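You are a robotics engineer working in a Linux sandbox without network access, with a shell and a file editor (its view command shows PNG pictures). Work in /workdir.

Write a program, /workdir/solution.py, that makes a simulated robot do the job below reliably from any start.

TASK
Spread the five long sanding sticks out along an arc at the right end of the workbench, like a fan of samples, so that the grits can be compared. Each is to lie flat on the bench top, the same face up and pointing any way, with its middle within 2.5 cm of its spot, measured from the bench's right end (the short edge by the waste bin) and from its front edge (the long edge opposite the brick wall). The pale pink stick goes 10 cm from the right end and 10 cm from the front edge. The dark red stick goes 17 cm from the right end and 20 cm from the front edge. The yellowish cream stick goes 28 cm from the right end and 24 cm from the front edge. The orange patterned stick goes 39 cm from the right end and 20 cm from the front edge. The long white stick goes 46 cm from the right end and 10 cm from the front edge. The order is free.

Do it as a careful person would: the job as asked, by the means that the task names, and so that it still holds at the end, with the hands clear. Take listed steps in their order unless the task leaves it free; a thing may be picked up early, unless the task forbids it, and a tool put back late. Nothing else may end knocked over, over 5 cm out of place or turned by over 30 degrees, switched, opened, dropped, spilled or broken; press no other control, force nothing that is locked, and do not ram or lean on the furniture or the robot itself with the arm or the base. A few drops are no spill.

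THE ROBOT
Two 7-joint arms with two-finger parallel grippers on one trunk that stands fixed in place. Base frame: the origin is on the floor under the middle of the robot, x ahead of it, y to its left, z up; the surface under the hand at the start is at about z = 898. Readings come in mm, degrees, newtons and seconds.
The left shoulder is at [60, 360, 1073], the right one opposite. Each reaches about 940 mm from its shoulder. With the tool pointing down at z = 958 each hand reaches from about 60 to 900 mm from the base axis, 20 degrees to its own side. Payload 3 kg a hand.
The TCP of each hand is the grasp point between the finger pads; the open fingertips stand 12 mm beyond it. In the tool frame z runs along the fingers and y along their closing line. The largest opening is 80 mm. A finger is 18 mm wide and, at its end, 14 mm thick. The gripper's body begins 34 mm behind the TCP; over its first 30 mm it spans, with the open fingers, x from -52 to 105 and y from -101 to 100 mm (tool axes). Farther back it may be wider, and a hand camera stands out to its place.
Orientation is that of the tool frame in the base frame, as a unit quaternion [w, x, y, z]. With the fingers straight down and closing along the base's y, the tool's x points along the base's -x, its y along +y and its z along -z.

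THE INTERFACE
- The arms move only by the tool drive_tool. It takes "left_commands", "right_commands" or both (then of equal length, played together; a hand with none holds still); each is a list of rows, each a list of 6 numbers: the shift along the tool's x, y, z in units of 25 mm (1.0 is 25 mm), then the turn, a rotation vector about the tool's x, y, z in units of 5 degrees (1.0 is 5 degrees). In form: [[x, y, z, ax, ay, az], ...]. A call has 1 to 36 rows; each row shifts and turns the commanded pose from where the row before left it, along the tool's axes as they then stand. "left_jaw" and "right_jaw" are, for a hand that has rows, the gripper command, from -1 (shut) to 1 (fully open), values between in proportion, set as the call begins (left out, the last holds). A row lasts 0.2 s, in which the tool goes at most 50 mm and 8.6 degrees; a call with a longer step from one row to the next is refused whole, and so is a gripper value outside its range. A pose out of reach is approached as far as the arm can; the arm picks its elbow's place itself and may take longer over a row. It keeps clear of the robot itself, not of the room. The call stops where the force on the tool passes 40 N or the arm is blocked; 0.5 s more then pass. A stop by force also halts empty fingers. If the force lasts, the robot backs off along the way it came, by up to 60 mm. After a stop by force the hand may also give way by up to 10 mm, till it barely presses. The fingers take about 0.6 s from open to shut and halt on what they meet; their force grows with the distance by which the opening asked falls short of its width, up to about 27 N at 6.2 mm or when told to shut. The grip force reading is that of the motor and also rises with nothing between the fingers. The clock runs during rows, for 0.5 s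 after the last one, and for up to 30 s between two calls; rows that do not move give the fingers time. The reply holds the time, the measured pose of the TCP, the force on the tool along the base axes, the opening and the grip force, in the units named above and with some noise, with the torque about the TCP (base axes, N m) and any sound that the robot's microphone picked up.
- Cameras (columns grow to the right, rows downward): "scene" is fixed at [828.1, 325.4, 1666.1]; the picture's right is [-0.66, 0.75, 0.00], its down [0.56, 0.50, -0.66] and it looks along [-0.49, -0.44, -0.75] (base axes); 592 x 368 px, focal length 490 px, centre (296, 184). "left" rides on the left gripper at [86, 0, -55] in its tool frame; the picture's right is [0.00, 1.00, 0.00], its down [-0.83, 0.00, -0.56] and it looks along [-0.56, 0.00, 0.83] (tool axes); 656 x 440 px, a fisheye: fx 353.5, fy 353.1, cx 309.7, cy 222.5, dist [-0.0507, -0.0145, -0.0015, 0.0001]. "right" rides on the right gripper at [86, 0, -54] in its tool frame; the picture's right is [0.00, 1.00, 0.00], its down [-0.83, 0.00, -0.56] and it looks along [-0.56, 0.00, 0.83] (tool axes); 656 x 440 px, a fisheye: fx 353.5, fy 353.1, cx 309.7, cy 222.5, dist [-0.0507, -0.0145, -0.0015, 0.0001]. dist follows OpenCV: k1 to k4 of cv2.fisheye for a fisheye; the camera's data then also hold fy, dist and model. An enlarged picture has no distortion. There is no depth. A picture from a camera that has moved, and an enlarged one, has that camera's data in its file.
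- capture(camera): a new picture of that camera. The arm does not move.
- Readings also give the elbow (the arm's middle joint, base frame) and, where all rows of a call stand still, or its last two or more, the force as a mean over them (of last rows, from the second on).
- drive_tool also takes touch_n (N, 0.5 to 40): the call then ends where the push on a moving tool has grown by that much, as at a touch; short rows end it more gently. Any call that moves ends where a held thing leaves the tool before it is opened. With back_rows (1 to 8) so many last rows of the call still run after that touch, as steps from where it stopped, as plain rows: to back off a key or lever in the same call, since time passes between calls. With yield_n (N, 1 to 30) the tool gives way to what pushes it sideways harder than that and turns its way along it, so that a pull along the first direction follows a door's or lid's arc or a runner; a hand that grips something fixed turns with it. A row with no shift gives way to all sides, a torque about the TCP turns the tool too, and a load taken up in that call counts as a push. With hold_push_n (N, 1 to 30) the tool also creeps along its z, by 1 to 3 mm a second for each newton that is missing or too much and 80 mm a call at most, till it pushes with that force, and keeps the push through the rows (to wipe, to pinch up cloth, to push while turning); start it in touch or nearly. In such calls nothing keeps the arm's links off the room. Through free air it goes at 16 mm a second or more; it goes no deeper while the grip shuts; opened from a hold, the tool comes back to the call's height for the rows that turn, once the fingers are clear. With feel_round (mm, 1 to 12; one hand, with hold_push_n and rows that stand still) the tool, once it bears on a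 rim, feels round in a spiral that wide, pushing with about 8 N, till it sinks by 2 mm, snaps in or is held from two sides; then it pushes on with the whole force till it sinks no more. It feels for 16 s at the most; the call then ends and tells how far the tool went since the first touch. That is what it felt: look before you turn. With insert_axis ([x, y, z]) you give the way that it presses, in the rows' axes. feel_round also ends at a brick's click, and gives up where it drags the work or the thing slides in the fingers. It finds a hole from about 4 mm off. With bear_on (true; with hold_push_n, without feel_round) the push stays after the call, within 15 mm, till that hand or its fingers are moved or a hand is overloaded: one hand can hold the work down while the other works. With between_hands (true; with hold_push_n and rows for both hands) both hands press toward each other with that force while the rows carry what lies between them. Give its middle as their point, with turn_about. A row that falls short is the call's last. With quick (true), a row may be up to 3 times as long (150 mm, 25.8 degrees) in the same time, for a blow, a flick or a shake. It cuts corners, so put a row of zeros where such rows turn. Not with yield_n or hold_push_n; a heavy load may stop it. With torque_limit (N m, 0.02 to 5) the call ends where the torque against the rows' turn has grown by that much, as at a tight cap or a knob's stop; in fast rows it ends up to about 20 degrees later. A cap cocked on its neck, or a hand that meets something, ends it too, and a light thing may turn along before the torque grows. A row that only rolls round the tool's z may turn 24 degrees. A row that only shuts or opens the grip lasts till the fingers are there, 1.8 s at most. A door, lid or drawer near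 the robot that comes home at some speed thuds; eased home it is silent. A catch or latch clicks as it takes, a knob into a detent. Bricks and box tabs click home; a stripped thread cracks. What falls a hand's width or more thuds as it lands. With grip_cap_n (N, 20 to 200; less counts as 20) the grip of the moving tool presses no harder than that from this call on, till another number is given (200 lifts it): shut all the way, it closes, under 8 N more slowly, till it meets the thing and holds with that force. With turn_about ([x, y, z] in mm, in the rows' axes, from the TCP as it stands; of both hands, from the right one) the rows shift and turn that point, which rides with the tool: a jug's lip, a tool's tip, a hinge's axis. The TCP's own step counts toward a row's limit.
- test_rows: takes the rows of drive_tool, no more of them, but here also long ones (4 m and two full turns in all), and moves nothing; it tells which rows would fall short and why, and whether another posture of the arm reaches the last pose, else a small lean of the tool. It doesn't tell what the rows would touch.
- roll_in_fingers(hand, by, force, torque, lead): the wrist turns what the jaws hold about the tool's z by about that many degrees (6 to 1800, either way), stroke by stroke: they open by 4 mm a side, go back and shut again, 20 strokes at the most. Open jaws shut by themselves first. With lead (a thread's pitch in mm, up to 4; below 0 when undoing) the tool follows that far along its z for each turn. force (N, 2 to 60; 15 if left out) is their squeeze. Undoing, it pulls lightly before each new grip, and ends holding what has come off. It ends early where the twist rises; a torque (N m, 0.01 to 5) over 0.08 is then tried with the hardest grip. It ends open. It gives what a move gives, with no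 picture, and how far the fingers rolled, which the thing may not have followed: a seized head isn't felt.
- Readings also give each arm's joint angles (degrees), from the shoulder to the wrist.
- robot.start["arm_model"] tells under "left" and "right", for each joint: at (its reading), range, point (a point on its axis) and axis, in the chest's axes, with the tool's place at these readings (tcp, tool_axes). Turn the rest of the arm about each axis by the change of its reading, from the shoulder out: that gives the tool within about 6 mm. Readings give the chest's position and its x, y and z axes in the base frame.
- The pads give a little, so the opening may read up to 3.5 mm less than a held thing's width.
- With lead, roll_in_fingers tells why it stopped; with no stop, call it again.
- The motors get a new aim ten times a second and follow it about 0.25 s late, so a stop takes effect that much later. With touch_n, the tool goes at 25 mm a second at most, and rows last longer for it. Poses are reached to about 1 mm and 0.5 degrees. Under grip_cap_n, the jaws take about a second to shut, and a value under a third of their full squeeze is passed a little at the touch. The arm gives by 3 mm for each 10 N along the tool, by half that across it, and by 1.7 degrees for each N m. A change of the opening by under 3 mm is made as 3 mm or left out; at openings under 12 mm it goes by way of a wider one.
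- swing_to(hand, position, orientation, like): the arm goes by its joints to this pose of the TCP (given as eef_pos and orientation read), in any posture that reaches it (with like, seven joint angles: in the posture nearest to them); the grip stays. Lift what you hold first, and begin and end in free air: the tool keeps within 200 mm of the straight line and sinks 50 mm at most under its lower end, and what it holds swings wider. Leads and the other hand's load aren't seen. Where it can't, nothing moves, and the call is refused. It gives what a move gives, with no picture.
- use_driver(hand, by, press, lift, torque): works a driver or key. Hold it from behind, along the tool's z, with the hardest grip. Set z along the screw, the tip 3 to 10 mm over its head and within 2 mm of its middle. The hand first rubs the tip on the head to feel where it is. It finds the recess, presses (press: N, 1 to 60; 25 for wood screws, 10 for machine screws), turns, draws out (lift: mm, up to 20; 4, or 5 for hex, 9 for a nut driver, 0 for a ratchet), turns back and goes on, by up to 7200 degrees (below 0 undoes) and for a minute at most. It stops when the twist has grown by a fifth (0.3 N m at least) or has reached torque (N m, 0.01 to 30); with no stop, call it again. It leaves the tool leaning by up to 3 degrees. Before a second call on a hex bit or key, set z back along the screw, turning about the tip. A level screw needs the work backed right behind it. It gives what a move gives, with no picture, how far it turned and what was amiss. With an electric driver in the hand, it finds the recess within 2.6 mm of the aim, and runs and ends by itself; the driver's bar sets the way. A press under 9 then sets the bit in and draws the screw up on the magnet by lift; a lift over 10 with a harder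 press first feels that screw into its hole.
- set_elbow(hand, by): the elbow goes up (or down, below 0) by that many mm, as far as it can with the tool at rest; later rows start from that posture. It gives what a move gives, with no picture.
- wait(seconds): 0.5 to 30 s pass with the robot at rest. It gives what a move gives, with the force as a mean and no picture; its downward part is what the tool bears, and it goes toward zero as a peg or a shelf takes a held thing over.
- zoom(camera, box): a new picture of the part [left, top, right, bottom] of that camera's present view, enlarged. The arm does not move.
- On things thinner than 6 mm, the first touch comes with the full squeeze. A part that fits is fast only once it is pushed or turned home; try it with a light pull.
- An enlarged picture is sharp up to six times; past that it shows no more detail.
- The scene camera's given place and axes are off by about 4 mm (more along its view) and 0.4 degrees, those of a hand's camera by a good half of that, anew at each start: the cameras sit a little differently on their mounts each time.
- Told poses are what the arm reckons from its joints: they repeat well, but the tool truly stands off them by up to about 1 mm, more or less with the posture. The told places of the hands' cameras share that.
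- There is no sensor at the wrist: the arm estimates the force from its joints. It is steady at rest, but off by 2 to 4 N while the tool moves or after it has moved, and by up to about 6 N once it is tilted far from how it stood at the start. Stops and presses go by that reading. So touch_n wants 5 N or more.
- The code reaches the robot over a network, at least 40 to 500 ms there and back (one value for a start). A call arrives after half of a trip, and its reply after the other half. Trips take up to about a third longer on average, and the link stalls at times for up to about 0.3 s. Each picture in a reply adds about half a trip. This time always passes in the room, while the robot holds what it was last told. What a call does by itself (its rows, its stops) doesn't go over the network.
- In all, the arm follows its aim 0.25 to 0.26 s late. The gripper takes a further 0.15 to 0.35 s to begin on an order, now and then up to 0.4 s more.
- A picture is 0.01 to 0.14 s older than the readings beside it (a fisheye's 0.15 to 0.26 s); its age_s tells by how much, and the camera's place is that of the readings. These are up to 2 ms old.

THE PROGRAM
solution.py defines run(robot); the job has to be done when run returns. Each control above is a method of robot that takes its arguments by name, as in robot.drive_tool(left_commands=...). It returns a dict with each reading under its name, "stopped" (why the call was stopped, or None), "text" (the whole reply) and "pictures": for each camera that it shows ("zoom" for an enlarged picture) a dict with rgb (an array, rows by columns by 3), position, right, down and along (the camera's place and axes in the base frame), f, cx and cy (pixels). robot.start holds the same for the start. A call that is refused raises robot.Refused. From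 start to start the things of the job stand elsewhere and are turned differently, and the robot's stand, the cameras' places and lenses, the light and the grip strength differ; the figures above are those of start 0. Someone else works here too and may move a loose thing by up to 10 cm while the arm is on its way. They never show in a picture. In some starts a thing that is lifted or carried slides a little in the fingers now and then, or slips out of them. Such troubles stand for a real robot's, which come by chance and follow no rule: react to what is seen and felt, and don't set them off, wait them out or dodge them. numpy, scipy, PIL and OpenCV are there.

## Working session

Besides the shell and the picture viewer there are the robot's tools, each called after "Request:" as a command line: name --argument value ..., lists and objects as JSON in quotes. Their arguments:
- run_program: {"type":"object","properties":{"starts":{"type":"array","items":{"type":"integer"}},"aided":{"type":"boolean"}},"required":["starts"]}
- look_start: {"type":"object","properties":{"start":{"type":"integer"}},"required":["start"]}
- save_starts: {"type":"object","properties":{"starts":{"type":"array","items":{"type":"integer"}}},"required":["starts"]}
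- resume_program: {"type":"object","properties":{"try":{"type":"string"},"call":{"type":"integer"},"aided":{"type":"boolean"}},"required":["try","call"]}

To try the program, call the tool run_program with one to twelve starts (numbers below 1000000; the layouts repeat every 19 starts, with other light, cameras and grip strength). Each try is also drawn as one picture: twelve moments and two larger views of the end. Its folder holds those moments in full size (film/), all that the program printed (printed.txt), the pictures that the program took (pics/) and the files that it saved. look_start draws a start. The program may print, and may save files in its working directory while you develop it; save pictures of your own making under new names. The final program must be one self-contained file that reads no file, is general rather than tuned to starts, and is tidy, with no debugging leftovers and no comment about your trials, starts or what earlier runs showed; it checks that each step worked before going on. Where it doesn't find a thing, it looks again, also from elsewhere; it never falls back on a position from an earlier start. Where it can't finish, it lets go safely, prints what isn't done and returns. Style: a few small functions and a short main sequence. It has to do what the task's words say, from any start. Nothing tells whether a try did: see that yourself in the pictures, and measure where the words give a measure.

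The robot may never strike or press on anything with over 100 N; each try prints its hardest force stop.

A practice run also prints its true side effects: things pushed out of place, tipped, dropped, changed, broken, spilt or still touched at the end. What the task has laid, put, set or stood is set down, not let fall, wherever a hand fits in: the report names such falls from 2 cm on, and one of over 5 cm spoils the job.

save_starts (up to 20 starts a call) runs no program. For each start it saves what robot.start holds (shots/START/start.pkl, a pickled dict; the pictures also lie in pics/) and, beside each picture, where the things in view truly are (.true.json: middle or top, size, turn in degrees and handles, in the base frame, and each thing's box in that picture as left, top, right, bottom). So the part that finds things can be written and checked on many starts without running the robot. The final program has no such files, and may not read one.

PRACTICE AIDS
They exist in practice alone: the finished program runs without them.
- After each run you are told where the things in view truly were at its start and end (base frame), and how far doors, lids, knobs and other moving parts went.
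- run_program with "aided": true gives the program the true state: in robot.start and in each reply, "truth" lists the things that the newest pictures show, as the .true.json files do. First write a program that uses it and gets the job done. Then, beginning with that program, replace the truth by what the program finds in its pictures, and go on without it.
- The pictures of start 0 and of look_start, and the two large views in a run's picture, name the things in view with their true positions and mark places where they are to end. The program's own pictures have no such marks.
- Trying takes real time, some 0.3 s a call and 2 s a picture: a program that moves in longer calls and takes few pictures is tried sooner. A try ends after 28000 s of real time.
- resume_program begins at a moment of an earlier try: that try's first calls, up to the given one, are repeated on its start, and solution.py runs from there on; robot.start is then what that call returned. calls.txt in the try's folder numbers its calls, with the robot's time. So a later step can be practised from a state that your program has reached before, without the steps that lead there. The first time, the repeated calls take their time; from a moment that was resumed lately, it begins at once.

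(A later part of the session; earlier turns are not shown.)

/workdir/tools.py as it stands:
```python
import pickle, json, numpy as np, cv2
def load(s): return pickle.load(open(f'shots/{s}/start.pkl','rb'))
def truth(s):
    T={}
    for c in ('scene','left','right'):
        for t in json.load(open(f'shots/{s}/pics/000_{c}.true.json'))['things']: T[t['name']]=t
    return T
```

Request:
run_program --starts '[0,1,2,3,4,5,6,7,8,9]' --aided true

```text
start 0: the program ran to its end; ended at 15 s after 10 calls; force stops 0; side effects: none; picture: runs/003_start0/film.png
truly, at the start (base frame, mm): pink sanding stick middle [243.0, -144.0, 899.0], turned -90.0 degrees; workbench middle [682.0, 850.0, 449.0], turned -90.0 degrees; red sanding stick middle [647.0, -280.0, 899.0], turned -90.0 degrees; cream sanding stick middle [587.0, -286.0, 899.0], turned -90.0 degrees; patterned sanding stick middle [660.0, -88.0, 899.0], turned -90.0 degrees; white sanding stick middle [590.0, -88.0, 899.0], turned -90.0 degrees; black pigment tub middle [534.0, 211.0, 922.0], turned -90.0 degrees; copper parts bag middle [612.0, 165.0, 904.0]; grey parts bag middle [631.0, 245.0, 904.0]; model holder stand middle [560.0, 358.0, 930.0], turned -90.0 degrees
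truly, at the end (base frame, mm): pink sanding stick middle [243.0, -144.0, 899.0], turned -90.0 degrees; workbench middle [682.0, 850.0, 449.0], turned -90.0 degrees; red sanding stick middle [647.0, -280.0, 899.0], turned -90.0 degrees; cream sanding stick middle [587.0, -286.0, 899.0], turned -90.0 degrees; patterned sanding stick middle [660.0, -88.0, 899.0], turned -90.0 degrees; white sanding stick middle [590.0, -88.0, 899.0], turned -90.0 degrees; model holder stand middle [560.0, 358.0, 930.0], turned -90.0 degrees; copper parts bag middle [612.0, 165.0, 904.0]; parts tray middle [350.0, 650.0, 907.0], turned -90.0 degrees; hand drill grip middle [597.0, 359.0, 914.0], turned -86.0 degrees; computer mouse middle [611.0, 513.0, 918.0], turned -78.0 degrees; window insert middle [599.0, 448.0, 901.0], turned -19.0 degrees; window insert middle [609.0, 447.0, 901.0], turned -7.0 degrees; black pigment tub middle [534.0, 211.0, 922.0], turned -90.0 degrees; black paint jar cap middle [662.0, 423.0, 939.0], turned -165.0 degrees; strip of black tape middle [549.0, 639.0, 900.0], turned -90.0 degrees
truly, parts that move: nipper handle turns from 0 (shut) to 16 (open) degrees: -0 at the start, -0 to -0 on the way, -0 at the end

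start 1: the program ran to its end; ended at 14 s after 10 calls; force stops 0; side effects: none; picture: runs/003_start1/film.png
truly, at the start (base frame, mm): pink sanding stick middle [422.0, -62.0, 899.0], turned -90.0 degrees; workbench middle [733.0, 950.0, 449.0], turned -90.0 degrees; red sanding stick middle [729.0, -172.0, 899.0], turned -90.0 degrees; cream sanding stick middle [627.0, -168.0, 899.0], turned -90.0 degrees; patterned sanding stick middle [710.0, 14.0, 899.0], turned -90.0 degrees; white sanding stick middle [640.0, 14.0, 899.0], turned -90.0 degrees; copper parts bag middle [663.0, 265.0, 904.0]; black pigment tub middle [584.0, 311.0, 922.0], turned -90.0 degrees; grey parts bag middle [681.0, 344.0, 904.0]; large parts bag middle [812.0, 279.0, 903.0]; amber lens bag middle [689.0, 386.0, 918.0]; red glue tube middle [704.0, 416.0, 909.0], turned -73.0 degrees; scale rule middle [910.0, 255.0, 906.0], turned -76.0 degrees; red glue tube cap middle [697.0, 442.0, 909.0], turned -73.0 degrees; hand drill grip middle [647.0, 459.0, 914.0], turned -86.0 degrees; model holder stand middle [611.0, 458.0, 930.0], turned -90.0 degrees
truly, at the end (base frame, mm): pink sanding stick middle [422.0, -62.0, 899.0], turned -90.0 degrees; workbench middle [733.0, 950.0, 449.0], turned -90.0 degrees; red sanding stick middle [729.0, -172.0, 899.0], turned -90.0 degrees; cream sanding stick middle [627.0, -168.0, 899.0], turned -90.0 degrees; patterned sanding stick middle [710.0, 14.0, 899.0], turned -90.0 degrees; white sanding stick middle [640.0, 14.0, 899.0], turned -90.0 degrees; model holder stand middle [611.0, 458.0, 930.0], turned -90.0 degrees; black pigment tub middle [584.0, 311.0, 922.0], turned -90.0 degrees; hand drill grip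 middle [647.0, 459.0, 914.0], turned -86.0 degrees; window insert middle [650.0, 548.0, 901.0], turned -19.0 degrees; window insert middle [660.0, 547.0, 901.0], turned -7.0 degrees; amber lens bag middle [689.0, 386.0, 918.0]; window insert middle [670.0, 542.0, 901.0], turned -63.0 degrees; short sanding stick middle [677.0, 520.0, 901.0], turned -33.0 degrees; black paint jar cap middle [712.0, 523.0, 939.0], turned -165.0 degrees; red glue tube cap middle [697.0, 442.0, 909.0], turned -73.0 degrees

start 2: the program ran to its end; ended at 16 s after 10 calls; force stops 0; side effects: none; picture: runs/003_start2/film.png
truly, at the start (base frame, mm): pink sanding stick middle [493.0, -123.0, 899.0], turned -90.0 degrees; workbench middle [733.0, 900.0, 449.0], turned -90.0 degrees; red sanding stick middle [710.0, -234.0, 899.0], turned -90.0 degrees; cream sanding stick middle [656.0, -218.0, 899.0], turned -90.0 degrees; patterned sanding stick middle [728.0, -50.0, 899.0], turned -90.0 degrees; white sanding stick middle [640.0, -44.0, 899.0], turned -90.0 degrees; black pigment tub middle [584.0, 261.0, 922.0], turned -90.0 degrees; copper parts bag middle [663.0, 215.0, 904.0]; grey parts bag middle [681.0, 294.0, 904.0]; amber lens bag middle [689.0, 336.0, 918.0]; large parts bag middle [812.0, 229.0, 903.0]; red glue tube middle [704.0, 366.0, 909.0], turned -73.0 degrees; model holder stand middle [611.0, 408.0, 930.0], turned -90.0 degrees; hand drill grip middle [647.0, 409.0, 914.0], turned -86.0 degrees; red glue tube cap middle [697.0, 392.0, 909.0], turned -73.0 degrees; scale rule middle [910.0, 205.0, 906.0], turned -76.0 degrees
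truly, at the end (base frame, mm): pink sanding stick middle [493.0, -123.0, 899.0], turned -90.0 degrees; workbench middle [733.0, 900.0, 449.0], turned -90.0 degrees; red sanding stick middle [710.0, -234.0, 899.0], turned -90.0 degrees; cream sanding stick middle [656.0, -218.0, 899.0], turned -90.0 degrees; patterned sanding stick middle [728.0, -50.0, 899.0], turned -90.0 degrees; white sanding stick middle [640.0, -44.0, 899.0], turned -90.0 degrees; model holder stand middle [611.0, 408.0, 930.0], turned -90.0 degrees; parts tray middle [400.0, 700.0, 907.0], turned -90.0 degrees; black pigment tub middle [584.0, 261.0, 922.0], turned -90.0 degrees; hand drill grip middle [647.0, 409.0, 914.0], turned -86.0 degrees; copper parts bag middle [663.0, 215.0, 904.0]; computer mouse middle [661.0, 563.0, 918.0], turned -78.0 degrees; black paint jar cap middle [712.0, 473.0, 939.0], turned -165.0 degrees; short sanding stick middle [677.0, 470.0, 901.0], turned -33.0 degrees; red glue tube cap middle [697.0, 392.0, 909.0], turned -73.0 degrees; amber lens bag middle [689.0, 336.0, 918.0]

start 3: the program ran to its end; ended at 13 s after 10 calls; force stops 0; side effects: none; picture: runs/003_start3/film.png
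truly, at the start (base frame, mm): pink sanding stick middle [303.0, -129.0, 899.0], turned -90.0 degrees; workbench middle [732.0, 850.0, 449.0], turned -90.0 degrees; red sanding stick middle [721.0, -266.0, 899.0], turned -90.0 degrees; cream sanding stick middle [659.0, -252.0, 899.0], turned -90.0 degrees; patterned sanding stick middle [730.0, -91.0, 899.0], turned -90.0 degrees; white sanding stick middle [642.0, -52.0, 899.0], turned -90.0 degrees; black pigment tub middle [584.0, 211.0, 922.0], turned -90.0 degrees; copper parts bag middle [662.0, 165.0, 904.0]; grey parts bag middle [681.0, 245.0, 904.0]; amber lens bag middle [689.0, 286.0, 918.0]; model holder stand middle [610.0, 358.0, 930.0], turned -90.0 degrees; red glue tube middle [704.0, 316.0, 909.0], turned -73.0 degrees; hand drill grip middle [647.0, 359.0, 914.0], turned -86.0 degrees; red glue tube cap middle [697.0, 342.0, 909.0], turned -73.0 degrees; large parts bag middle [812.0, 179.0, 903.0]; red bottle tip middle [730.0, 373.0, 903.0], turned -109.0 degrees
truly, at the end (base frame, mm): pink sanding stick middle [303.0, -129.0, 899.0], turned -90.0 degrees; workbench middle [732.0, 850.0, 449.0], turned -90.0 degrees; red sanding stick middle [721.0, -266.0, 899.0], turned -90.0 degrees; cream sanding stick middle [659.0, -252.0, 899.0], turned -90.0 degrees; patterned sanding stick middle [730.0, -91.0, 899.0], turned -90.0 degrees; white sanding stick middle [642.0, -52.0, 899.0], turned -90.0 degrees; copper parts bag middle [662.0, 165.0, 904.0]; parts tray middle [400.0, 650.0, 907.0], turned -90.0 degrees; model holder stand middle [610.0, 358.0, 930.0], turned -90.0 degrees; black pigment tub middle [584.0, 211.0, 922.0], turned -90.0 degrees; hand drill grip middle [647.0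, 359.0, 914.0], turned -86.0 degrees; window insert middle [649.0, 448.0, 901.0], turned -19.0 degrees; computer mouse middle [661.0, 513.0, 918.0], turned -78.0 degrees; window insert middle [659.0, 447.0, 901.0], turned -7.0 degrees; strip of black tape middle [599.0, 639.0, 900.0], turned -90.0 degrees; large parts bag middle [812.0, 179.0, 903.0]
truly, parts that move: nipper handle turns from 0 (shut) to 16 (open) degrees: -0 at the start, -0 to -0 on the way, -0 at the end

start 4: the program ran to its end; ended at 14 s after 10 calls; force stops 0; side effects: none; picture: runs/003_start4/film.png
truly, at the start (base frame, mm): pink sanding stick middle [479.0, -21.0, 899.0], turned -90.0 degrees; workbench middle [782.0, 900.0, 449.0], turned -90.0 degrees; red sanding stick middle [760.0, -164.0, 899.0], turned -90.0 degrees; cream sanding stick middle [676.0, -164.0, 899.0], turned -90.0 degrees; patterned sanding stick middle [760.0, 26.0, 899.0], turned -90.0 degrees; white sanding stick middle [690.0, 26.0, 899.0], turned -90.0 degrees; black pigment tub middle [634.0, 261.0, 922.0], turned -90.0 degrees; copper parts bag middle [712.0, 215.0, 904.0]; grey parts bag middle [731.0, 295.0, 904.0]; amber lens bag middle [739.0, 336.0, 918.0]; model holder stand middle [660.0, 408.0, 930.0], turned -90.0 degrees; red glue tube middle [754.0, 366.0, 909.0], turned -73.0 degrees; hand drill grip middle [697.0, 409.0, 914.0], turned -86.0 degrees; red glue tube cap middle [747.0, 392.0, 909.0], turned -73.0 degrees; large parts bag middle [862.0, 229.0, 903.0]; black paint jar cap middle [762.0, 473.0, 939.0], turned -165.0 degrees
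truly, at the end (base frame, mm): pink sanding stick middle [479.0, -21.0, 899.0], turned -90.0 degrees; workbench middle [782.0, 900.0, 449.0], turned -90.0 degrees; red sanding stick middle [760.0, -164.0, 899.0], turned -90.0 degrees; cream sanding stick middle [676.0, -164.0, 899.0], turned -90.0 degrees; patterned sanding stick middle [760.0, 26.0, 899.0], turned -90.0 degrees; white sanding stick middle [690.0, 26.0, 899.0], turned -90.0 degrees; model holder stand middle [660.0, 408.0, 930.0], turned -90.0 degrees; parts tray middle [450.0, 700.0, 907.0], turned -90.0 degrees; copper parts bag middle [712.0, 215.0, 904.0]; black pigment tub middle [634.0, 261.0, 922.0], turned -90.0 degrees; hand drill grip middle [697.0, 409.0, 914.0], turned -86.0 degrees; computer mouse middle [711.0, 563.0, 918.0], turned -78.0 degrees

start 5: the program ran to its end; ended at 11 s after 10 calls; force stops 0; side effects: none; picture: runs/003_start5/film.png
truly, at the start (base frame, mm): pink sanding stick middle [490.0, -50.0, 899.0], turned -90.0 degrees; workbench middle [783.0, 900.0, 449.0], turned -90.0 degrees; red sanding stick middle [754.0, -182.0, 899.0], turned -90.0 degrees; cream sanding stick middle [690.0, -169.0, 899.0], turned -90.0 degrees; patterned sanding stick middle [760.0, 21.0, 899.0], turned -90.0 degrees; white sanding stick middle [673.0, 13.0, 899.0], turned -90.0 degrees; black pigment tub middle [634.0, 261.0, 922.0], turned -90.0 degrees; copper parts bag middle [713.0, 215.0, 904.0]; model holder stand middle [661.0, 408.0, 930.0], turned -90.0 degrees; grey parts bag middle [731.0, 294.0, 904.0]; amber lens bag middle [739.0, 336.0, 918.0]; hand drill grip middle [697.0, 409.0, 914.0], turned -86.0 degrees; red glue tube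 middle [754.0, 366.0, 909.0], turned -73.0 degrees; red glue tube cap middle [747.0, 392.0, 909.0], turned -73.0 degrees; short sanding stick middle [727.0, 470.0, 901.0], turned -33.0 degrees; black paint jar cap middle [762.0, 473.0, 939.0], turned -165.0 degrees
truly, at the end (base frame, mm): pink sanding stick middle [490.0, -50.0, 899.0], turned -90.0 degrees; workbench middle [783.0, 900.0, 449.0], turned -90.0 degrees; red sanding stick middle [754.0, -182.0, 899.0], turned -90.0 degrees; cream sanding stick middle [690.0, -169.0, 899.0], turned -90.0 degrees; patterned sanding stick middle [760.0, 21.0, 899.0], turned -90.0 degrees; white sanding stick middle [673.0, 13.0, 899.0], turned -90.0 degrees; model holder stand middle [661.0, 408.0, 930.0], turned -90.0 degrees; parts tray middle [450.0, 700.0, 907.0], turned -90.0 degrees; copper parts bag middle [713.0, 215.0, 904.0]; black pigment tub middle [634.0, 261.0, 922.0], turned -90.0 degrees; hand drill grip middle [697.0, 409.0, 914.0], turned -86.0 degrees; window insert middle [700.0, 498.0, 901.0], turned -19.0 degrees; computer mouse middle [711.0, 563.0, 918.0], turned -78.0 degrees

start 6: the program ran to its end; ended at 14 s after 10 calls; force stops 0; side effects: none; picture: runs/003_start6/film.png
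truly, at the start (base frame, mm): pink sanding stick middle [302.0, -140.0, 899.0], turned -90.0 degrees; workbench middle [733.0, 850.0, 449.0], turned -90.0 degrees; red sanding stick middle [710.0, -274.0, 899.0], turned -90.0 degrees; cream sanding stick middle [651.0, -284.0, 899.0], turned -90.0 degrees; patterned sanding stick middle [725.0, -67.0, 899.0], turned -90.0 degrees; white sanding stick middle [650.0, -63.0, 899.0], turned -90.0 degrees; black pigment tub middle [584.0, 211.0, 922.0], turned -90.0 degrees; copper parts bag middle [663.0, 165.0, 904.0]
truly, at the end (base frame, mm): pink sanding stick middle [302.0, -140.0, 899.0], turned -90.0 degrees; workbench middle [733.0, 850.0, 449.0], turned -90.0 degrees; red sanding stick middle [710.0, -274.0, 899.0], turned -90.0 degrees; cream sanding stick middle [651.0, -284.0, 899.0], turned -90.0 degrees; patterned sanding stick middle [725.0, -67.0, 899.0], turned -90.0 degrees; white sanding stick middle [650.0, -63.0, 899.0], turned -90.0 degrees; copper parts bag middle [663.0, 165.0, 904.0]; parts tray middle [400.0, 650.0, 907.0], turned -90.0 degrees; model holder stand middle [611.0, 358.0, 930.0], turned -90.0 degrees; black pigment tub middle [584.0, 211.0, 922.0], turned -90.0 degrees; hand drill grip middle [647.0, 359.0, 914.0], turned -86.0 degrees; window insert middle [650.0, 448.0, 901.0], turned -19.0 degrees; computer mouse middle [661.0, 513.0, 918.0], turned -78.0 degrees; window insert middle [660.0, 447.0, 901.0], turned -7.0 degrees; strip of black tape middle [599.0, 639.0, 900.0], turned -90.0 degrees; large parts bag middle [812.0, 179.0, 903.0]
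truly, parts that move: nipper handle turns from 0 (shut) to 16 (open) degrees: -0 at the start, -0 to -0 on the way, -0 at the end

start 7: the program ran to its end; ended at 12 s after 10 calls; force stops 0; side effects: none; picture: runs/003_start7/film.png
truly, at the start (base frame, mm): pink sanding stick middle [300.0, -40.0, 899.0], turned -90.0 degrees; workbench middle [733.0, 900.0, 449.0], turned -90.0 degrees; red sanding stick middle [704.0, -178.0, 899.0], turned -90.0 degrees; cream sanding stick middle [628.0, -168.0, 899.0], turned -90.0 degrees; patterned sanding stick middle [710.0, 30.0, 899.0], turned -90.0 degrees; white sanding stick middle [640.0, 30.0, 899.0], turned -90.0 degrees; black pigment tub middle [584.0, 261.0, 922.0], turned -90.0 degrees; copper parts bag middle [663.0, 215.0, 904.0]; grey parts bag middle [681.0, 294.0, 904.0]; model holder stand middle [611.0, 408.0, 930.0], turned -90.0 degrees; amber lens bag middle [689.0, 336.0, 918.0]; hand drill grip middle [647.0, 409.0, 914.0], turned -86.0 degrees; red glue tube middle [704.0, 366.0, 909.0], turned -73.0 degrees; red glue tube cap middle [697.0, 392.0, 909.0], turned -73.0 degrees; red bottle tip middle [730.0, 423.0, 903.0], turned -109.0 degrees; black paint jar cap middle [712.0, 473.0, 939.0], turned -165.0 degrees
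truly, at the end (base frame, mm): pink sanding stick middle [300.0, -40.0, 899.0], turned -90.0 degrees; workbench middle [733.0, 900.0, 449.0], turned -90.0 degrees; red sanding stick middle [704.0, -178.0, 899.0], turned -90.0 degrees; cream sanding stick middle [628.0, -168.0, 899.0], turned -90.0 degrees; patterned sanding stick middle [710.0, 30.0, 899.0], turned -90.0 degrees; white sanding stick middle [640.0, 30.0, 899.0], turned -90.0 degrees; model holder stand middle [611.0, 408.0, 930.0], turned -90.0 degrees; parts tray middle [400.0, 700.0, 907.0], turned -90.0 degrees; copper parts bag middle [663.0, 215.0, 904.0]; black pigment tub middle [584.0, 261.0, 922.0], turned -90.0 degrees; hand drill grip middle [647.0, 409.0, 914.0], turned -86.0 degrees; window insert middle [650.0, 498.0, 901.0], turned -19.0 degrees; computer mouse middle [661.0, 563.0, 918.0], turned -78.0 degrees; black paint jar cap middle [712.0, 473.0, 939.0], turned -165.0 degrees; short sanding stick middle [677.0, 470.0, 901.0], turned -33.0 degrees; red glue tube cap middle [697.0, 392.0, 909.0], turned -73.0 degrees

start 8: the program ran to its end; ended at 13 s after 10 calls; force stops 0; side effects: none; picture: runs/003_start8/film.png
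truly, at the start (base frame, mm): pink sanding stick middle [392.0, -21.0, 899.0], turned -90.0 degrees; workbench middle [682.0, 950.0, 449.0], turned -90.0 degrees; red sanding stick middle [668.0, -158.0, 899.0], turned -90.0 degrees; cream sanding stick middle [603.0, -153.0, 899.0], turned -90.0 degrees; patterned sanding stick middle [660.0, 26.0, 899.0], turned -90.0 degrees; white sanding stick middle [590.0, 26.0, 899.0], turned -90.0 degrees; black pigment tub middle [534.0, 311.0, 922.0], turned -90.0 degrees; copper parts bag middle [612.0, 265.0, 904.0]; grey parts bag middle [631.0, 345.0, 904.0]; amber lens bag middle [639.0, 386.0, 918.0]; large parts bag middle [762.0, 279.0, 903.0]; red glue tube middle [654.0, 416.0, 909.0], turned -73.0 degrees; model holder stand middle [560.0, 458.0, 930.0], turned -90.0 degrees; hand drill grip middle [597.0, 459.0, 914.0], turned -86.0 degrees; red glue tube cap middle [647.0, 442.0, 909.0], turned -73.0 degrees; red bottle tip middle [680.0, 473.0, 903.0], turned -109.0 degrees
truly, at the end (base frame, mm): pink sanding stick middle [392.0, -21.0, 899.0], turned -90.0 degrees; workbench middle [682.0, 950.0, 449.0], turned -90.0 degrees; red sanding stick middle [668.0, -158.0, 899.0], turned -90.0 degrees; cream sanding stick middle [603.0, -153.0, 899.0], turned -90.0 degrees; patterned sanding stick middle [660.0, 26.0, 899.0], turned -90.0 degrees; white sanding stick middle [590.0, 26.0, 899.0], turned -90.0 degrees; model holder stand middle [560.0, 458.0, 930.0], turned -90.0 degrees; black pigment tub middle [534.0, 311.0, 922.0], turned -90.0 degrees; hand drill grip middle [597.0, 459.0, 914.0], turned -86.0 degrees; window insert middle [609.0, 547.0, 901.0], turned -7.0 degrees; black paint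 jar cap middle [662.0, 523.0, 939.0], turned -165.0 degrees; amber lens bag middle [639.0, 386.0, 918.0]; window insert middle [619.0, 543.0, 901.0], turned -63.0 degrees; short sanding stick middle [627.0, 520.0, 901.0], turned -33.0 degrees; red glue tube cap middle [647.0, 442.0, 909.0], turned -73.0 degrees; computer mouse middle [611.0, 613.0, 918.0], turned -78.0 degrees

start 9: the program ran to its end; ended at 12 s after 10 calls; force stops 0; side effects: none; picture: runs/003_start9/film.png
truly, at the start (base frame, mm): pink sanding stick middle [327.0, -79.0, 899.0], turned -90.0 degrees; workbench middle [733.0, 900.0, 449.0], turned -90.0 degrees; red sanding stick middle [710.0, -224.0, 899.0], turned -90.0 degrees; cream sanding stick middle [640.0, -224.0, 899.0], turned -90.0 degrees; patterned sanding stick middle [710.0, -34.0, 899.0], turned -90.0 degrees; white sanding stick middle [625.0, -47.0, 899.0], turned -90.0 degrees; black pigment tub middle [584.0, 261.0, 922.0], turned -90.0 degrees; copper parts bag middle [663.0, 215.0, 904.0]; grey parts bag middle [681.0, 294.0, 904.0]; amber lens bag middle [689.0, 336.0, 918.0]; model holder stand middle [611.0, 408.0, 930.0], turned -90.0 degrees; hand drill grip middle [647.0, 409.0, 914.0], turned -86.0 degrees; red glue tube middle [704.0, 366.0, 909.0], turned -73.0 degrees; red glue tube cap middle [697.0, 392.0, 909.0], turned -73.0 degrees; large parts bag middle [812.0, 229.0, 903.0]; red bottle tip middle [730.0, 423.0, 903.0], turned -109.0 degrees
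truly, at the end (base frame, mm): pink sanding stick middle [327.0, -79.0, 899.0], turned -90.0 degrees; workbench middle [733.0, 900.0, 449.0], turned -90.0 degrees; red sanding stick middle [710.0, -224.0, 899.0], turned -90.0 degrees; cream sanding stick middle [640.0, -224.0, 899.0], turned -90.0 degrees; patterned sanding stick middle [710.0, -34.0, 899.0], turned -90.0 degrees; white sanding stick middle [625.0, -47.0, 899.0], turned -90.0 degrees; model holder stand middle [611.0, 408.0, 930.0], turned -90.0 degrees; parts tray middle [400.0, 700.0, 907.0], turned -90.0 degrees; copper parts bag middle [663.0, 215.0, 904.0]; black pigment tub middle [584.0, 261.0, 922.0], turned -90.0 degrees; hand drill grip middle [647.0, 409.0, 914.0], turned -86.0 degrees; computer mouse middle [661.0, 563.0, 918.0], turned -78.0 degrees; black paint jar cap middle [712.0, 473.0, 939.0], turned -165.0 degrees; short sanding stick middle [677.0, 470.0, 901.0], turned -33.0 degrees; red glue tube cap middle [697.0, 392.0, 909.0], turned -73.0 degrees; amber lens bag middle [689.0, 336.0, 918.0]
```

Request:
run_program --starts '[10,11,12,13,14,15,16,17,18]' --aided true

```text
start 10: the program ran to its end; ended at 13 s after 10 calls; force stops 0; side effects: none; picture: runs/004_start10/film.png
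truly, at the start (base frame, mm): pink sanding stick middle [446.0, -154.0, 899.0], turned -90.0 degrees; workbench middle [732.0, 850.0, 449.0], turned -90.0 degrees; red sanding stick middle [703.0, -277.0, 899.0], turned -90.0 degrees; cream sanding stick middle [640.0, -287.0, 899.0], turned -90.0 degrees; patterned sanding stick middle [710.0, -97.0, 899.0], turned -90.0 degrees; white sanding stick middle [627.0, -77.0, 899.0], turned -90.0 degrees; black pigment tub middle [584.0, 211.0, 922.0], turned -90.0 degrees; copper parts bag middle [662.0, 165.0, 904.0]; grey parts bag middle [681.0, 245.0, 904.0]; amber lens bag middle [689.0, 286.0, 918.0]; red glue tube middle [704.0, 316.0, 909.0], turned -73.0 degrees; large parts bag middle [812.0, 179.0, 903.0]; red glue tube cap middle [697.0, 342.0, 909.0], turned -73.0 degrees; hand drill grip middle [647.0, 359.0, 914.0], turned -86.0 degrees; model holder stand middle [610.0, 358.0, 930.0], turned -90.0 degrees; red bottle tip middle [730.0, 373.0, 903.0], turned -109.0 degrees
truly, at the end (base frame, mm): pink sanding stick middle [446.0, -154.0, 899.0], turned -90.0 degrees; workbench middle [732.0, 850.0, 449.0], turned -90.0 degrees; red sanding stick middle [703.0, -277.0, 899.0], turned -90.0 degrees; cream sanding stick middle [640.0, -287.0, 899.0], turned -90.0 degrees; patterned sanding stick middle [710.0, -97.0, 899.0], turned -90.0 degrees; white sanding stick middle [627.0, -77.0, 899.0], turned -90.0 degrees; copper parts bag middle [662.0, 165.0, 904.0]; parts tray middle [400.0, 650.0, 907.0], turned -90.0 degrees; model holder stand middle [610.0, 358.0, 930.0], turned -90.0 degrees; black pigment tub middle [584.0, 211.0, 922.0], turned -90.0 degrees; hand drill grip middle [647.0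, 359.0, 914.0], turned -86.0 degrees; window insert middle [649.0, 448.0, 901.0], turned -19.0 degrees; computer mouse middle [661.0, 513.0, 918.0], turned -78.0 degrees; window insert middle [659.0, 447.0, 901.0], turned -7.0 degrees; window insert middle [669.0, 443.0, 901.0], turned -63.0 degrees; strip of black tape middle [599.0, 639.0, 900.0], turned -90.0 degrees

start 11: the program ran to its end; ended at 16 s after 10 calls; force stops 0; side effects: none; picture: runs/004_start11/film.png
truly, at the start (base frame, mm): pink sanding stick middle [355.0, -69.0, 899.0], turned -90.0 degrees; workbench middle [683.0, 900.0, 449.0], turned -90.0 degrees; red sanding stick middle [660.0, -214.0, 899.0], turned -90.0 degrees; cream sanding stick middle [624.0, -138.0, 899.0], turned -90.0 degrees; patterned sanding stick middle [660.0, -24.0, 899.0], turned -90.0 degrees; white sanding stick middle [605.0, -27.0, 899.0], turned -90.0 degrees; black pigment tub middle [534.0, 261.0, 922.0], turned -90.0 degrees; copper parts bag middle [613.0, 215.0, 904.0]; grey parts bag middle [631.0, 294.0, 904.0]; amber lens bag middle [639.0, 336.0, 918.0]; red glue tube middle [654.0, 366.0, 909.0], turned -73.0 degrees; model holder stand middle [561.0, 408.0, 930.0], turned -90.0 degrees; hand drill grip middle [597.0, 409.0, 914.0], turned -86.0 degrees; red glue tube cap middle [647.0, 392.0, 909.0], turned -73.0 degrees; large parts bag middle [762.0, 229.0, 903.0]; red bottle tip middle [680.0, 423.0, 903.0], turned -109.0 degrees
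truly, at the end (base frame, mm): pink sanding stick middle [355.0, -69.0, 899.0], turned -90.0 degrees; workbench middle [683.0, 900.0, 449.0], turned -90.0 degrees; red sanding stick middle [660.0, -214.0, 899.0], turned -90.0 degrees; cream sanding stick middle [624.0, -138.0, 899.0], turned -90.0 degrees; patterned sanding stick middle [660.0, -24.0, 899.0], turned -90.0 degrees; white sanding stick middle [605.0, -27.0, 899.0], turned -90.0 degrees; model holder stand middle [561.0, 408.0, 930.0], turned -90.0 degrees; hand drill grip middle [597.0, 409.0, 914.0], turned -86.0 degrees; black pigment tub middle [534.0, 261.0, 922.0], turned -90.0 degrees; window insert middle [600.0, 498.0, 901.0], turned -19.0 degrees; computer mouse middle [611.0, 563.0, 918.0], turned -78.0 degrees; black paint jar cap middle [662.0, 473.0, 939.0], turned -165.0 degrees; window insert middle [620.0, 492.0, 901.0], turned -63.0 degrees; short sanding stick middle [627.0, 470.0, 901.0], turned -33.0 degrees; copper parts bag middle [613.0, 215.0, 904.0]; parts tray middle [350.0, 700.0, 907.0], turned -90.0 degrees

start 12: the program ran to its end; ended at 13 s after 10 calls; force stops 0; side effects: none; picture: runs/004_start12/film.png
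truly, at the start (base frame, mm): pink sanding stick middle [515.0, -69.0, 899.0], turned -90.0 degrees; workbench middle [783.0, 950.0, 449.0], turned -90.0 degrees; red sanding stick middle [780.0, -177.0, 899.0], turned -90.0 degrees; cream sanding stick middle [705.0, -184.0, 899.0], turned -90.0 degrees; patterned sanding stick middle [760.0, 9.0, 899.0], turned -90.0 degrees; white sanding stick middle [702.0, -10.0, 899.0], turned -90.0 degrees; black pigment tub middle [634.0, 311.0, 922.0], turned -90.0 degrees; copper parts bag middle [713.0, 265.0, 904.0]; model holder stand middle [661.0, 458.0, 930.0], turned -90.0 degrees; grey parts bag middle [731.0, 344.0, 904.0]; amber lens bag middle [739.0, 386.0, 918.0]; hand drill grip middle [697.0, 459.0, 914.0], turned -86.0 degrees; red glue tube middle [754.0, 416.0, 909.0], turned -73.0 degrees; red glue tube cap middle [747.0, 442.0, 909.0], turned -73.0 degrees; large parts bag middle [862.0, 279.0, 903.0]; black paint jar cap middle [762.0, 523.0, 939.0], turned -165.0 degrees
truly, at the end (base frame, mm): pink sanding stick middle [515.0, -69.0, 899.0], turned -90.0 degrees; workbench middle [783.0, 950.0, 449.0], turned -90.0 degrees; red sanding stick middle [780.0, -177.0, 899.0], turned -90.0 degrees; cream sanding stick middle [705.0, -184.0, 899.0], turned -90.0 degrees; patterned sanding stick middle [760.0, 9.0, 899.0], turned -90.0 degrees; white sanding stick middle [702.0, -10.0, 899.0], turned -90.0 degrees; model holder stand middle [661.0, 458.0, 930.0], turned -90.0 degrees; black pigment tub middle [634.0, 311.0, 922.0], turned -90.0 degrees; hand drill grip middle [697.0, 459.0, 914.0], turned -86.0 degrees; parts tray middle [450.0, 750.0, 907.0], turned -90.0 degrees; copper parts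 bag middle [713.0, 265.0, 904.0]

start 13: the program ran to its end; ended at 12 s after 10 calls; force stops 0; side effects: none; picture: runs/004_start13/film.png
truly, at the start (base frame, mm): pink sanding stick middle [286.0, -37.0, 899.0], turned -90.0 degrees; workbench middle [733.0, 900.0, 449.0], turned -90.0 degrees; red sanding stick middle [706.0, -175.0, 899.0], turned -90.0 degrees; cream sanding stick middle [656.0, -162.0, 899.0], turned -90.0 degrees; patterned sanding stick middle [710.0, 32.0, 899.0], turned -90.0 degrees; white sanding stick middle [643.0, 16.0, 899.0], turned -90.0 degrees; black pigment tub middle [584.0, 261.0, 922.0], turned -90.0 degrees; copper parts bag middle [663.0, 215.0, 904.0]; grey parts bag middle [681.0, 294.0, 904.0]; amber lens bag middle [689.0, 336.0, 918.0]; model holder stand middle [611.0, 408.0, 930.0], turned -90.0 degrees; red glue tube middle [704.0, 366.0, 909.0], turned -73.0 degrees; hand drill grip middle [647.0, 409.0, 914.0], turned -86.0 degrees; red glue tube cap middle [697.0, 392.0, 909.0], turned -73.0 degrees; large parts bag middle [812.0, 229.0, 903.0]; red bottle tip middle [730.0, 423.0, 903.0], turned -109.0 degrees
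truly, at the end (base frame, mm): pink sanding stick middle [286.0, -37.0, 899.0], turned -90.0 degrees; workbench middle [733.0, 900.0, 449.0], turned -90.0 degrees; red sanding stick middle [706.0, -175.0, 899.0], turned -90.0 degrees; cream sanding stick middle [656.0, -162.0, 899.0], turned -90.0 degrees; patterned sanding stick middle [710.0, 32.0, 899.0], turned -90.0 degrees; white sanding stick middle [643.0, 16.0, 899.0], turned -90.0 degrees; model holder stand middle [611.0, 408.0, 930.0], turned -90.0 degrees; parts tray middle [400.0, 700.0, 907.0], turned -90.0 degrees; black pigment tub middle [584.0, 261.0, 922.0], turned -90.0 degrees; copper parts bag middle [663.0, 215.0, 904.0]; hand drill grip middle [647.0, 409.0, 914.0], turned -86.0 degrees; computer mouse middle [661.0, 563.0, 918.0], turned -78.0 degrees; window insert middle [670.0, 492.0, 901.0], turned -63.0 degrees; black paint jar cap middle [712.0, 473.0, 939.0], turned -165.0 degrees; short sanding stick middle [677.0, 470.0, 901.0], turned -33.0 degrees; red glue tube cap middle [697.0, 392.0, 909.0], turned -73.0 degrees

start 14: the program ran to its end; ended at 12 s after 10 calls; force stops 0; side effects: none; picture: runs/004_start14/film.png
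truly, at the start (base frame, mm): pink sanding stick middle [611.0, -98.0, 899.0], turned -90.0 degrees; workbench middle [782.0, 900.0, 449.0], turned -90.0 degrees; red sanding stick middle [760.0, -209.0, 899.0], turned -90.0 degrees; cream sanding stick middle [709.0, -212.0, 899.0], turned -90.0 degrees; patterned sanding stick middle [751.0, -19.0, 899.0], turned -90.0 degrees; white sanding stick middle [707.0, -22.0, 899.0], turned -90.0 degrees; black pigment tub middle [634.0, 261.0, 922.0], turned -90.0 degrees; copper parts bag middle [712.0, 215.0, 904.0]; grey parts bag middle [731.0, 295.0, 904.0]; amber lens bag middle [739.0, 336.0, 918.0]; red glue tube middle [754.0, 366.0, 909.0], turned -73.0 degrees; model holder stand middle [660.0, 408.0, 930.0], turned -90.0 degrees; hand drill grip middle [697.0, 409.0, 914.0], turned -86.0 degrees; red glue tube cap middle [747.0, 392.0, 909.0], turned -73.0 degrees; large parts bag middle [862.0, 229.0, 903.0]; red bottle tip middle [780.0, 423.0, 903.0], turned -109.0 degrees
truly, at the end (base frame, mm): pink sanding stick middle [611.0, -98.0, 899.0], turned -90.0 degrees; workbench middle [782.0, 900.0, 449.0], turned -90.0 degrees; red sanding stick middle [760.0, -209.0, 899.0], turned -90.0 degrees; cream sanding stick middle [709.0, -212.0, 899.0], turned -90.0 degrees; patterned sanding stick middle [751.0, -19.0, 899.0], turned -90.0 degrees; white sanding stick middle [707.0, -22.0, 899.0], turned -90.0 degrees; model holder stand middle [660.0, 408.0, 930.0], turned -90.0 degrees; parts tray middle [450.0, 700.0, 907.0], turned -90.0 degrees; copper parts bag middle [712.0, 215.0, 904.0]; black pigment tub middle [634.0, 261.0, 922.0], turned -90.0 degrees; hand drill grip middle [697.0,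 409.0, 914.0], turned -86.0 degrees; window insert middle [709.0, 497.0, 901.0], turned -7.0 degrees; computer mouse middle [711.0, 563.0, 918.0], turned -78.0 degrees

start 15: the program ran to its end; ended at 14 s after 10 calls; force stops 0; side effects: none; picture: runs/004_start15/film.png
truly, at the start (base frame, mm): pink sanding stick middle [465.0, -36.0, 899.0], turned -90.0 degrees; workbench middle [783.0, 900.0, 449.0], turned -90.0 degrees; red sanding stick middle [760.0, -164.0, 899.0], turned -90.0 degrees; cream sanding stick middle [698.0, -176.0, 899.0], turned -90.0 degrees; patterned sanding stick middle [760.0, 26.0, 899.0], turned -90.0 degrees; white sanding stick middle [704.0, 18.0, 899.0], turned -90.0 degrees; black pigment tub middle [634.0, 261.0, 922.0], turned -90.0 degrees; copper parts bag middle [713.0, 215.0, 904.0]; model holder stand middle [661.0, 408.0, 930.0], turned -90.0 degrees; grey parts bag middle [731.0, 294.0, 904.0]; amber lens bag middle [739.0, 336.0, 918.0]; hand drill grip middle [697.0, 409.0, 914.0], turned -86.0 degrees; red glue tube middle [754.0, 366.0, 909.0], turned -73.0 degrees; red glue tube cap middle [747.0, 392.0, 909.0], turned -73.0 degrees; black paint jar cap middle [762.0, 473.0, 939.0], turned -165.0 degrees; red bottle tip middle [780.0, 423.0, 903.0], turned -109.0 degrees
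truly, at the end (base frame, mm): pink sanding stick middle [465.0, -36.0, 899.0], turned -90.0 degrees; workbench middle [783.0, 900.0, 449.0], turned -90.0 degrees; red sanding stick middle [760.0, -164.0, 899.0], turned -90.0 degrees; cream sanding stick middle [698.0, -176.0, 899.0], turned -90.0 degrees; patterned sanding stick middle [760.0, 26.0, 899.0], turned -90.0 degrees; white sanding stick middle [704.0, 18.0, 899.0], turned -90.0 degrees; model holder stand middle [661.0, 408.0, 930.0], turned -90.0 degrees; parts tray middle [450.0, 700.0, 907.0], turned -90.0 degrees; copper parts bag middle [713.0, 215.0, 904.0]; black pigment tub middle [634.0, 261.0, 922.0], turned -90.0 degrees; hand drill grip middle [697.0, 409.0, 914.0], turned -86.0 degrees; window insert middle [700.0, 498.0, 901.0], turned -19.0 degrees; computer mouse middle [711.0, 563.0, 918.0], turned -78.0 degrees

start 16: the program ran to its end; ended at 11 s after 10 calls; force stops 0; side effects: none; picture: runs/004_start16/film.png
truly, at the start (base frame, mm): pink sanding stick middle [287.0, -39.0, 899.0], turned -90.0 degrees; workbench middle [733.0, 950.0, 449.0], turned -90.0 degrees; red sanding stick middle [710.0, -185.0, 899.0], turned -90.0 degrees; cream sanding stick middle [641.0, -170.0, 899.0], turned -90.0 degrees; patterned sanding stick middle [690.0, -21.0, 899.0], turned -90.0 degrees; white sanding stick middle [640.0, 5.0, 899.0], turned -90.0 degrees; copper parts bag middle [663.0, 265.0, 904.0]; black pigment tub middle [584.0, 311.0, 922.0], turned -90.0 degrees; grey parts bag middle [681.0, 344.0, 904.0]; amber lens bag middle [689.0, 386.0, 918.0]; large parts bag middle [812.0, 279.0, 903.0]; red glue tube middle [704.0, 416.0, 909.0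], turned -73.0 degrees; red glue tube cap middle [697.0, 442.0, 909.0], turned -73.0 degrees; model holder stand middle [611.0, 458.0, 930.0], turned -90.0 degrees; hand drill grip middle [647.0, 459.0, 914.0], turned -86.0 degrees; scale rule middle [910.0, 255.0, 906.0], turned -76.0 degrees
truly, at the end (base frame, mm): pink sanding stick middle [287.0, -39.0, 899.0], turned -90.0 degrees; workbench middle [733.0, 950.0, 449.0], turned -90.0 degrees; red sanding stick middle [710.0, -185.0, 899.0], turned -90.0 degrees; cream sanding stick middle [641.0, -170.0, 899.0], turned -90.0 degrees; patterned sanding stick middle [690.0, -21.0, 899.0], turned -90.0 degrees; white sanding stick middle [640.0, 5.0, 899.0], turned -90.0 degrees; model holder stand middle [611.0, 458.0, 930.0], turned -90.0 degrees; black pigment tub middle [584.0, 311.0, 922.0], turned -90.0 degrees; hand drill grip middle [647.0, 459.0, 914.0], turned -86.0 degrees; window insert middle [650.0, 548.0, 901.0], turned -19.0 degrees; window insert middle [660.0, 547.0, 901.0], turned -7.0 degrees; parts tray middle [400.0, 750.0, 907.0], turned -90.0 degrees; amber lens bag middle [689.0, 386.0, 918.0]; window insert middle [670.0, 542.0, 901.0], turned -63.0 degrees; short sanding stick middle [677.0, 520.0, 901.0], turned -33.0 degrees; black paint jar cap middle [712.0, 523.0, 939.0], turned -165.0 degrees

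start 17: the program ran to its end; ended at 13 s after 10 calls; force stops 0; side effects: none; picture: runs/004_start17/film.png
truly, at the start (base frame, mm): pink sanding stick middle [305.0, -45.0, 899.0], turned -90.0 degrees; workbench middle [733.0, 950.0, 449.0], turned -90.0 degrees; red sanding stick middle [710.0, -181.0, 899.0], turned -90.0 degrees; cream sanding stick middle [640.0, -181.0, 899.0], turned -90.0 degrees; patterned sanding stick middle [692.0, 18.0, 899.0], turned -90.0 degrees; white sanding stick middle [639.0, 17.0, 899.0], turned -90.0 degrees; black pigment tub middle [584.0, 311.0, 922.0], turned -90.0 degrees; copper parts bag middle [663.0, 265.0, 904.0]; grey parts bag middle [681.0, 344.0, 904.0]; amber lens bag middle [689.0, 386.0, 918.0]; model holder stand middle [611.0, 458.0, 930.0], turned -90.0 degrees; hand drill grip middle [647.0, 459.0, 914.0], turned -86.0 degrees; red glue tube middle [704.0, 416.0, 909.0], turned -73.0 degrees; red glue tube cap middle [697.0, 442.0, 909.0], turned -73.0 degrees; large parts bag middle [812.0, 279.0, 903.0]; red bottle tip middle [730.0, 473.0, 903.0], turned -109.0 degrees
truly, at the end (base frame, mm): pink sanding stick middle [305.0, -45.0, 899.0], turned -90.0 degrees; workbench middle [733.0, 950.0, 449.0], turned -90.0 degrees; red sanding stick middle [710.0, -181.0, 899.0], turned -90.0 degrees; cream sanding stick middle [640.0, -181.0, 899.0], turned -90.0 degrees; patterned sanding stick middle [692.0, 18.0, 899.0], turned -90.0 degrees; white sanding stick middle [639.0, 17.0, 899.0], turned -90.0 degrees; model holder stand middle [611.0, 458.0, 930.0], turned -90.0 degrees; black pigment tub middle [584.0, 311.0, 922.0], turned -90.0 degrees; hand drill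 grip middle [647.0, 459.0, 914.0], turned -86.0 degrees; parts tray middle [400.0, 750.0, 907.0], turned -90.0 degrees; amber lens bag middle [689.0, 386.0, 918.0]; short sanding stick middle [677.0, 520.0, 901.0], turned -33.0 degrees; black paint jar cap middle [712.0, 523.0, 939.0], turned -165.0 degrees; red glue tube cap middle [697.0, 442.0, 909.0], turned -73.0 degrees; computer mouse middle [661.0, 613.0, 918.0], turned -78.0 degrees; copper parts bag middle [663.0, 265.0, 904.0]

start 18: the program ran to its end; ended at 13 s after 10 calls; force stops 0; side effects: none; picture: runs/004_start18/film.png
truly, at the start (base frame, mm): pink sanding stick middle [416.0, -52.0, 899.0], turned -90.0 degrees; workbench middle [733.0, 900.0, 449.0], turned -90.0 degrees; red sanding stick middle [728.0, -151.0, 899.0], turned -90.0 degrees; cream sanding stick middle [657.0, -167.0, 899.0], turned -90.0 degrees; patterned sanding stick middle [710.0, 26.0, 899.0], turned -90.0 degrees; white sanding stick middle [640.0, 26.0, 899.0], turned -90.0 degrees; black pigment tub middle [584.0, 261.0, 922.0], turned -90.0 degrees; copper parts bag middle [663.0, 215.0, 904.0]; grey parts bag middle [681.0, 294.0, 904.0]; amber lens bag middle [689.0, 336.0, 918.0]; large parts bag middle [812.0, 229.0, 903.0]; red glue tube middle [704.0, 366.0, 909.0], turned -73.0 degrees; red glue tube cap middle [697.0, 392.0, 909.0], turned -73.0 degrees; model holder stand middle [611.0, 408.0, 930.0], turned -90.0 degrees; hand drill grip middle [647.0, 409.0, 914.0], turned -86.0 degrees; window mask sheet middle [811.0, 411.0, 948.0], its own corners [[760.0, 504.0, 946.0], [742.0, 331.0, 945.0], [863.0, 319.0, 946.0], [881.0, 492.0, 945.0]], 100% lying open
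truly, at the end (base frame, mm): pink sanding stick middle [416.0, -52.0, 899.0], turned -90.0 degrees; workbench middle [733.0, 900.0, 449.0], turned -90.0 degrees; red sanding stick middle [728.0, -151.0, 899.0], turned -90.0 degrees; cream sanding stick middle [657.0, -167.0, 899.0], turned -90.0 degrees; patterned sanding stick middle [710.0, 26.0, 899.0], turned -90.0 degrees; white sanding stick middle [640.0, 26.0, 899.0], turned -90.0 degrees; model holder stand middle [611.0, 408.0, 930.0], turned -90.0 degrees; parts tray middle [400.0, 700.0, 907.0], turned -90.0 degrees; copper parts bag middle [663.0, 215.0, 904.0]; black pigment tub middle [584.0, 261.0, 922.0], turned -90.0 degrees; hand drill grip middle [647.0, 409.0, 914.0], turned -86.0 degrees; window insert middle [650.0, 498.0, 901.0], turned -19.0 degrees; window insert middle [660.0, 497.0, 901.0], turned -7.0 degrees; computer mouse middle [661.0, 563.0, 918.0], turned -78.0 degrees; window insert middle [670.0, 492.0, 901.0], turned -63.0 degrees; black paint jar cap middle [712.0, 473.0, 939.0], turned -165.0 degrees
```

```bash
cd /workdir; cat >> tools.py <<'E'
import glob
def survey(s): return pickle.load(open(glob.glob(f'runs/00[34]_start{s}/shots.pkl')[0],'rb'))
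def project(pic,P):
    d=P-pic['position']; x,y,z=d@pic['right'],d@pic['down'],d@pic['along']
    if 'dist' not in pic: return pic['cx']+pic['f']*x/z,pic['cy']+pic['f']*y/z
    r=np.hypot(x,y)+1e-9; t=np.arctan2(r,z); k=pic['dist']
    s=t*(1+k[0]*t**2+k[1]*t**4+k[2]*t**6+k[3]*t**8)/r
    return pic['cx']+pic['f']*x*s,pic['cy']+pic['fy']*y*s
def top(pic,z=898,x0=100,x1=900,y0=-500,y1=300):
    X,Y=np.mgrid[x0:x1,y0:y1]
    u,v=project(pic,np.dstack([X,Y,np.full(X.shape,z)]).astype(float))
    return cv2.remap(pic['rgb'],u.astype('f'),v.astype('f'),cv2.INTER_LINEAR)
def corner(s):
    c=truth(s)['workbench']['centre']; return c[0]-467.5,c[1]-1200
E
python3 -c "
from tools import *
g=lambda a:(255*(a/255.)**0.7).astype('uint8')
r=[np.hstack([cv2.resize(g(top(p)),(480,480),interpolation=cv2.INTER_AREA) for p in survey(s)[:4]]) for s in (0,1,11,14)]
cv2.imwrite('pics/t.png',np.vstack(r)[...,::-1])
r=[cv2.resize(g(top(survey(s)[0],x1=600,y1=100)),(480,400),interpolation=cv2.INTER_AREA) for s in range(16)]
cv2.imwrite('pics/t2.png',np.vstack([np.hstack(r[i*4:i*4+4]) for i in range(4)])[...,::-1])
"
```

```text
(no output)
```

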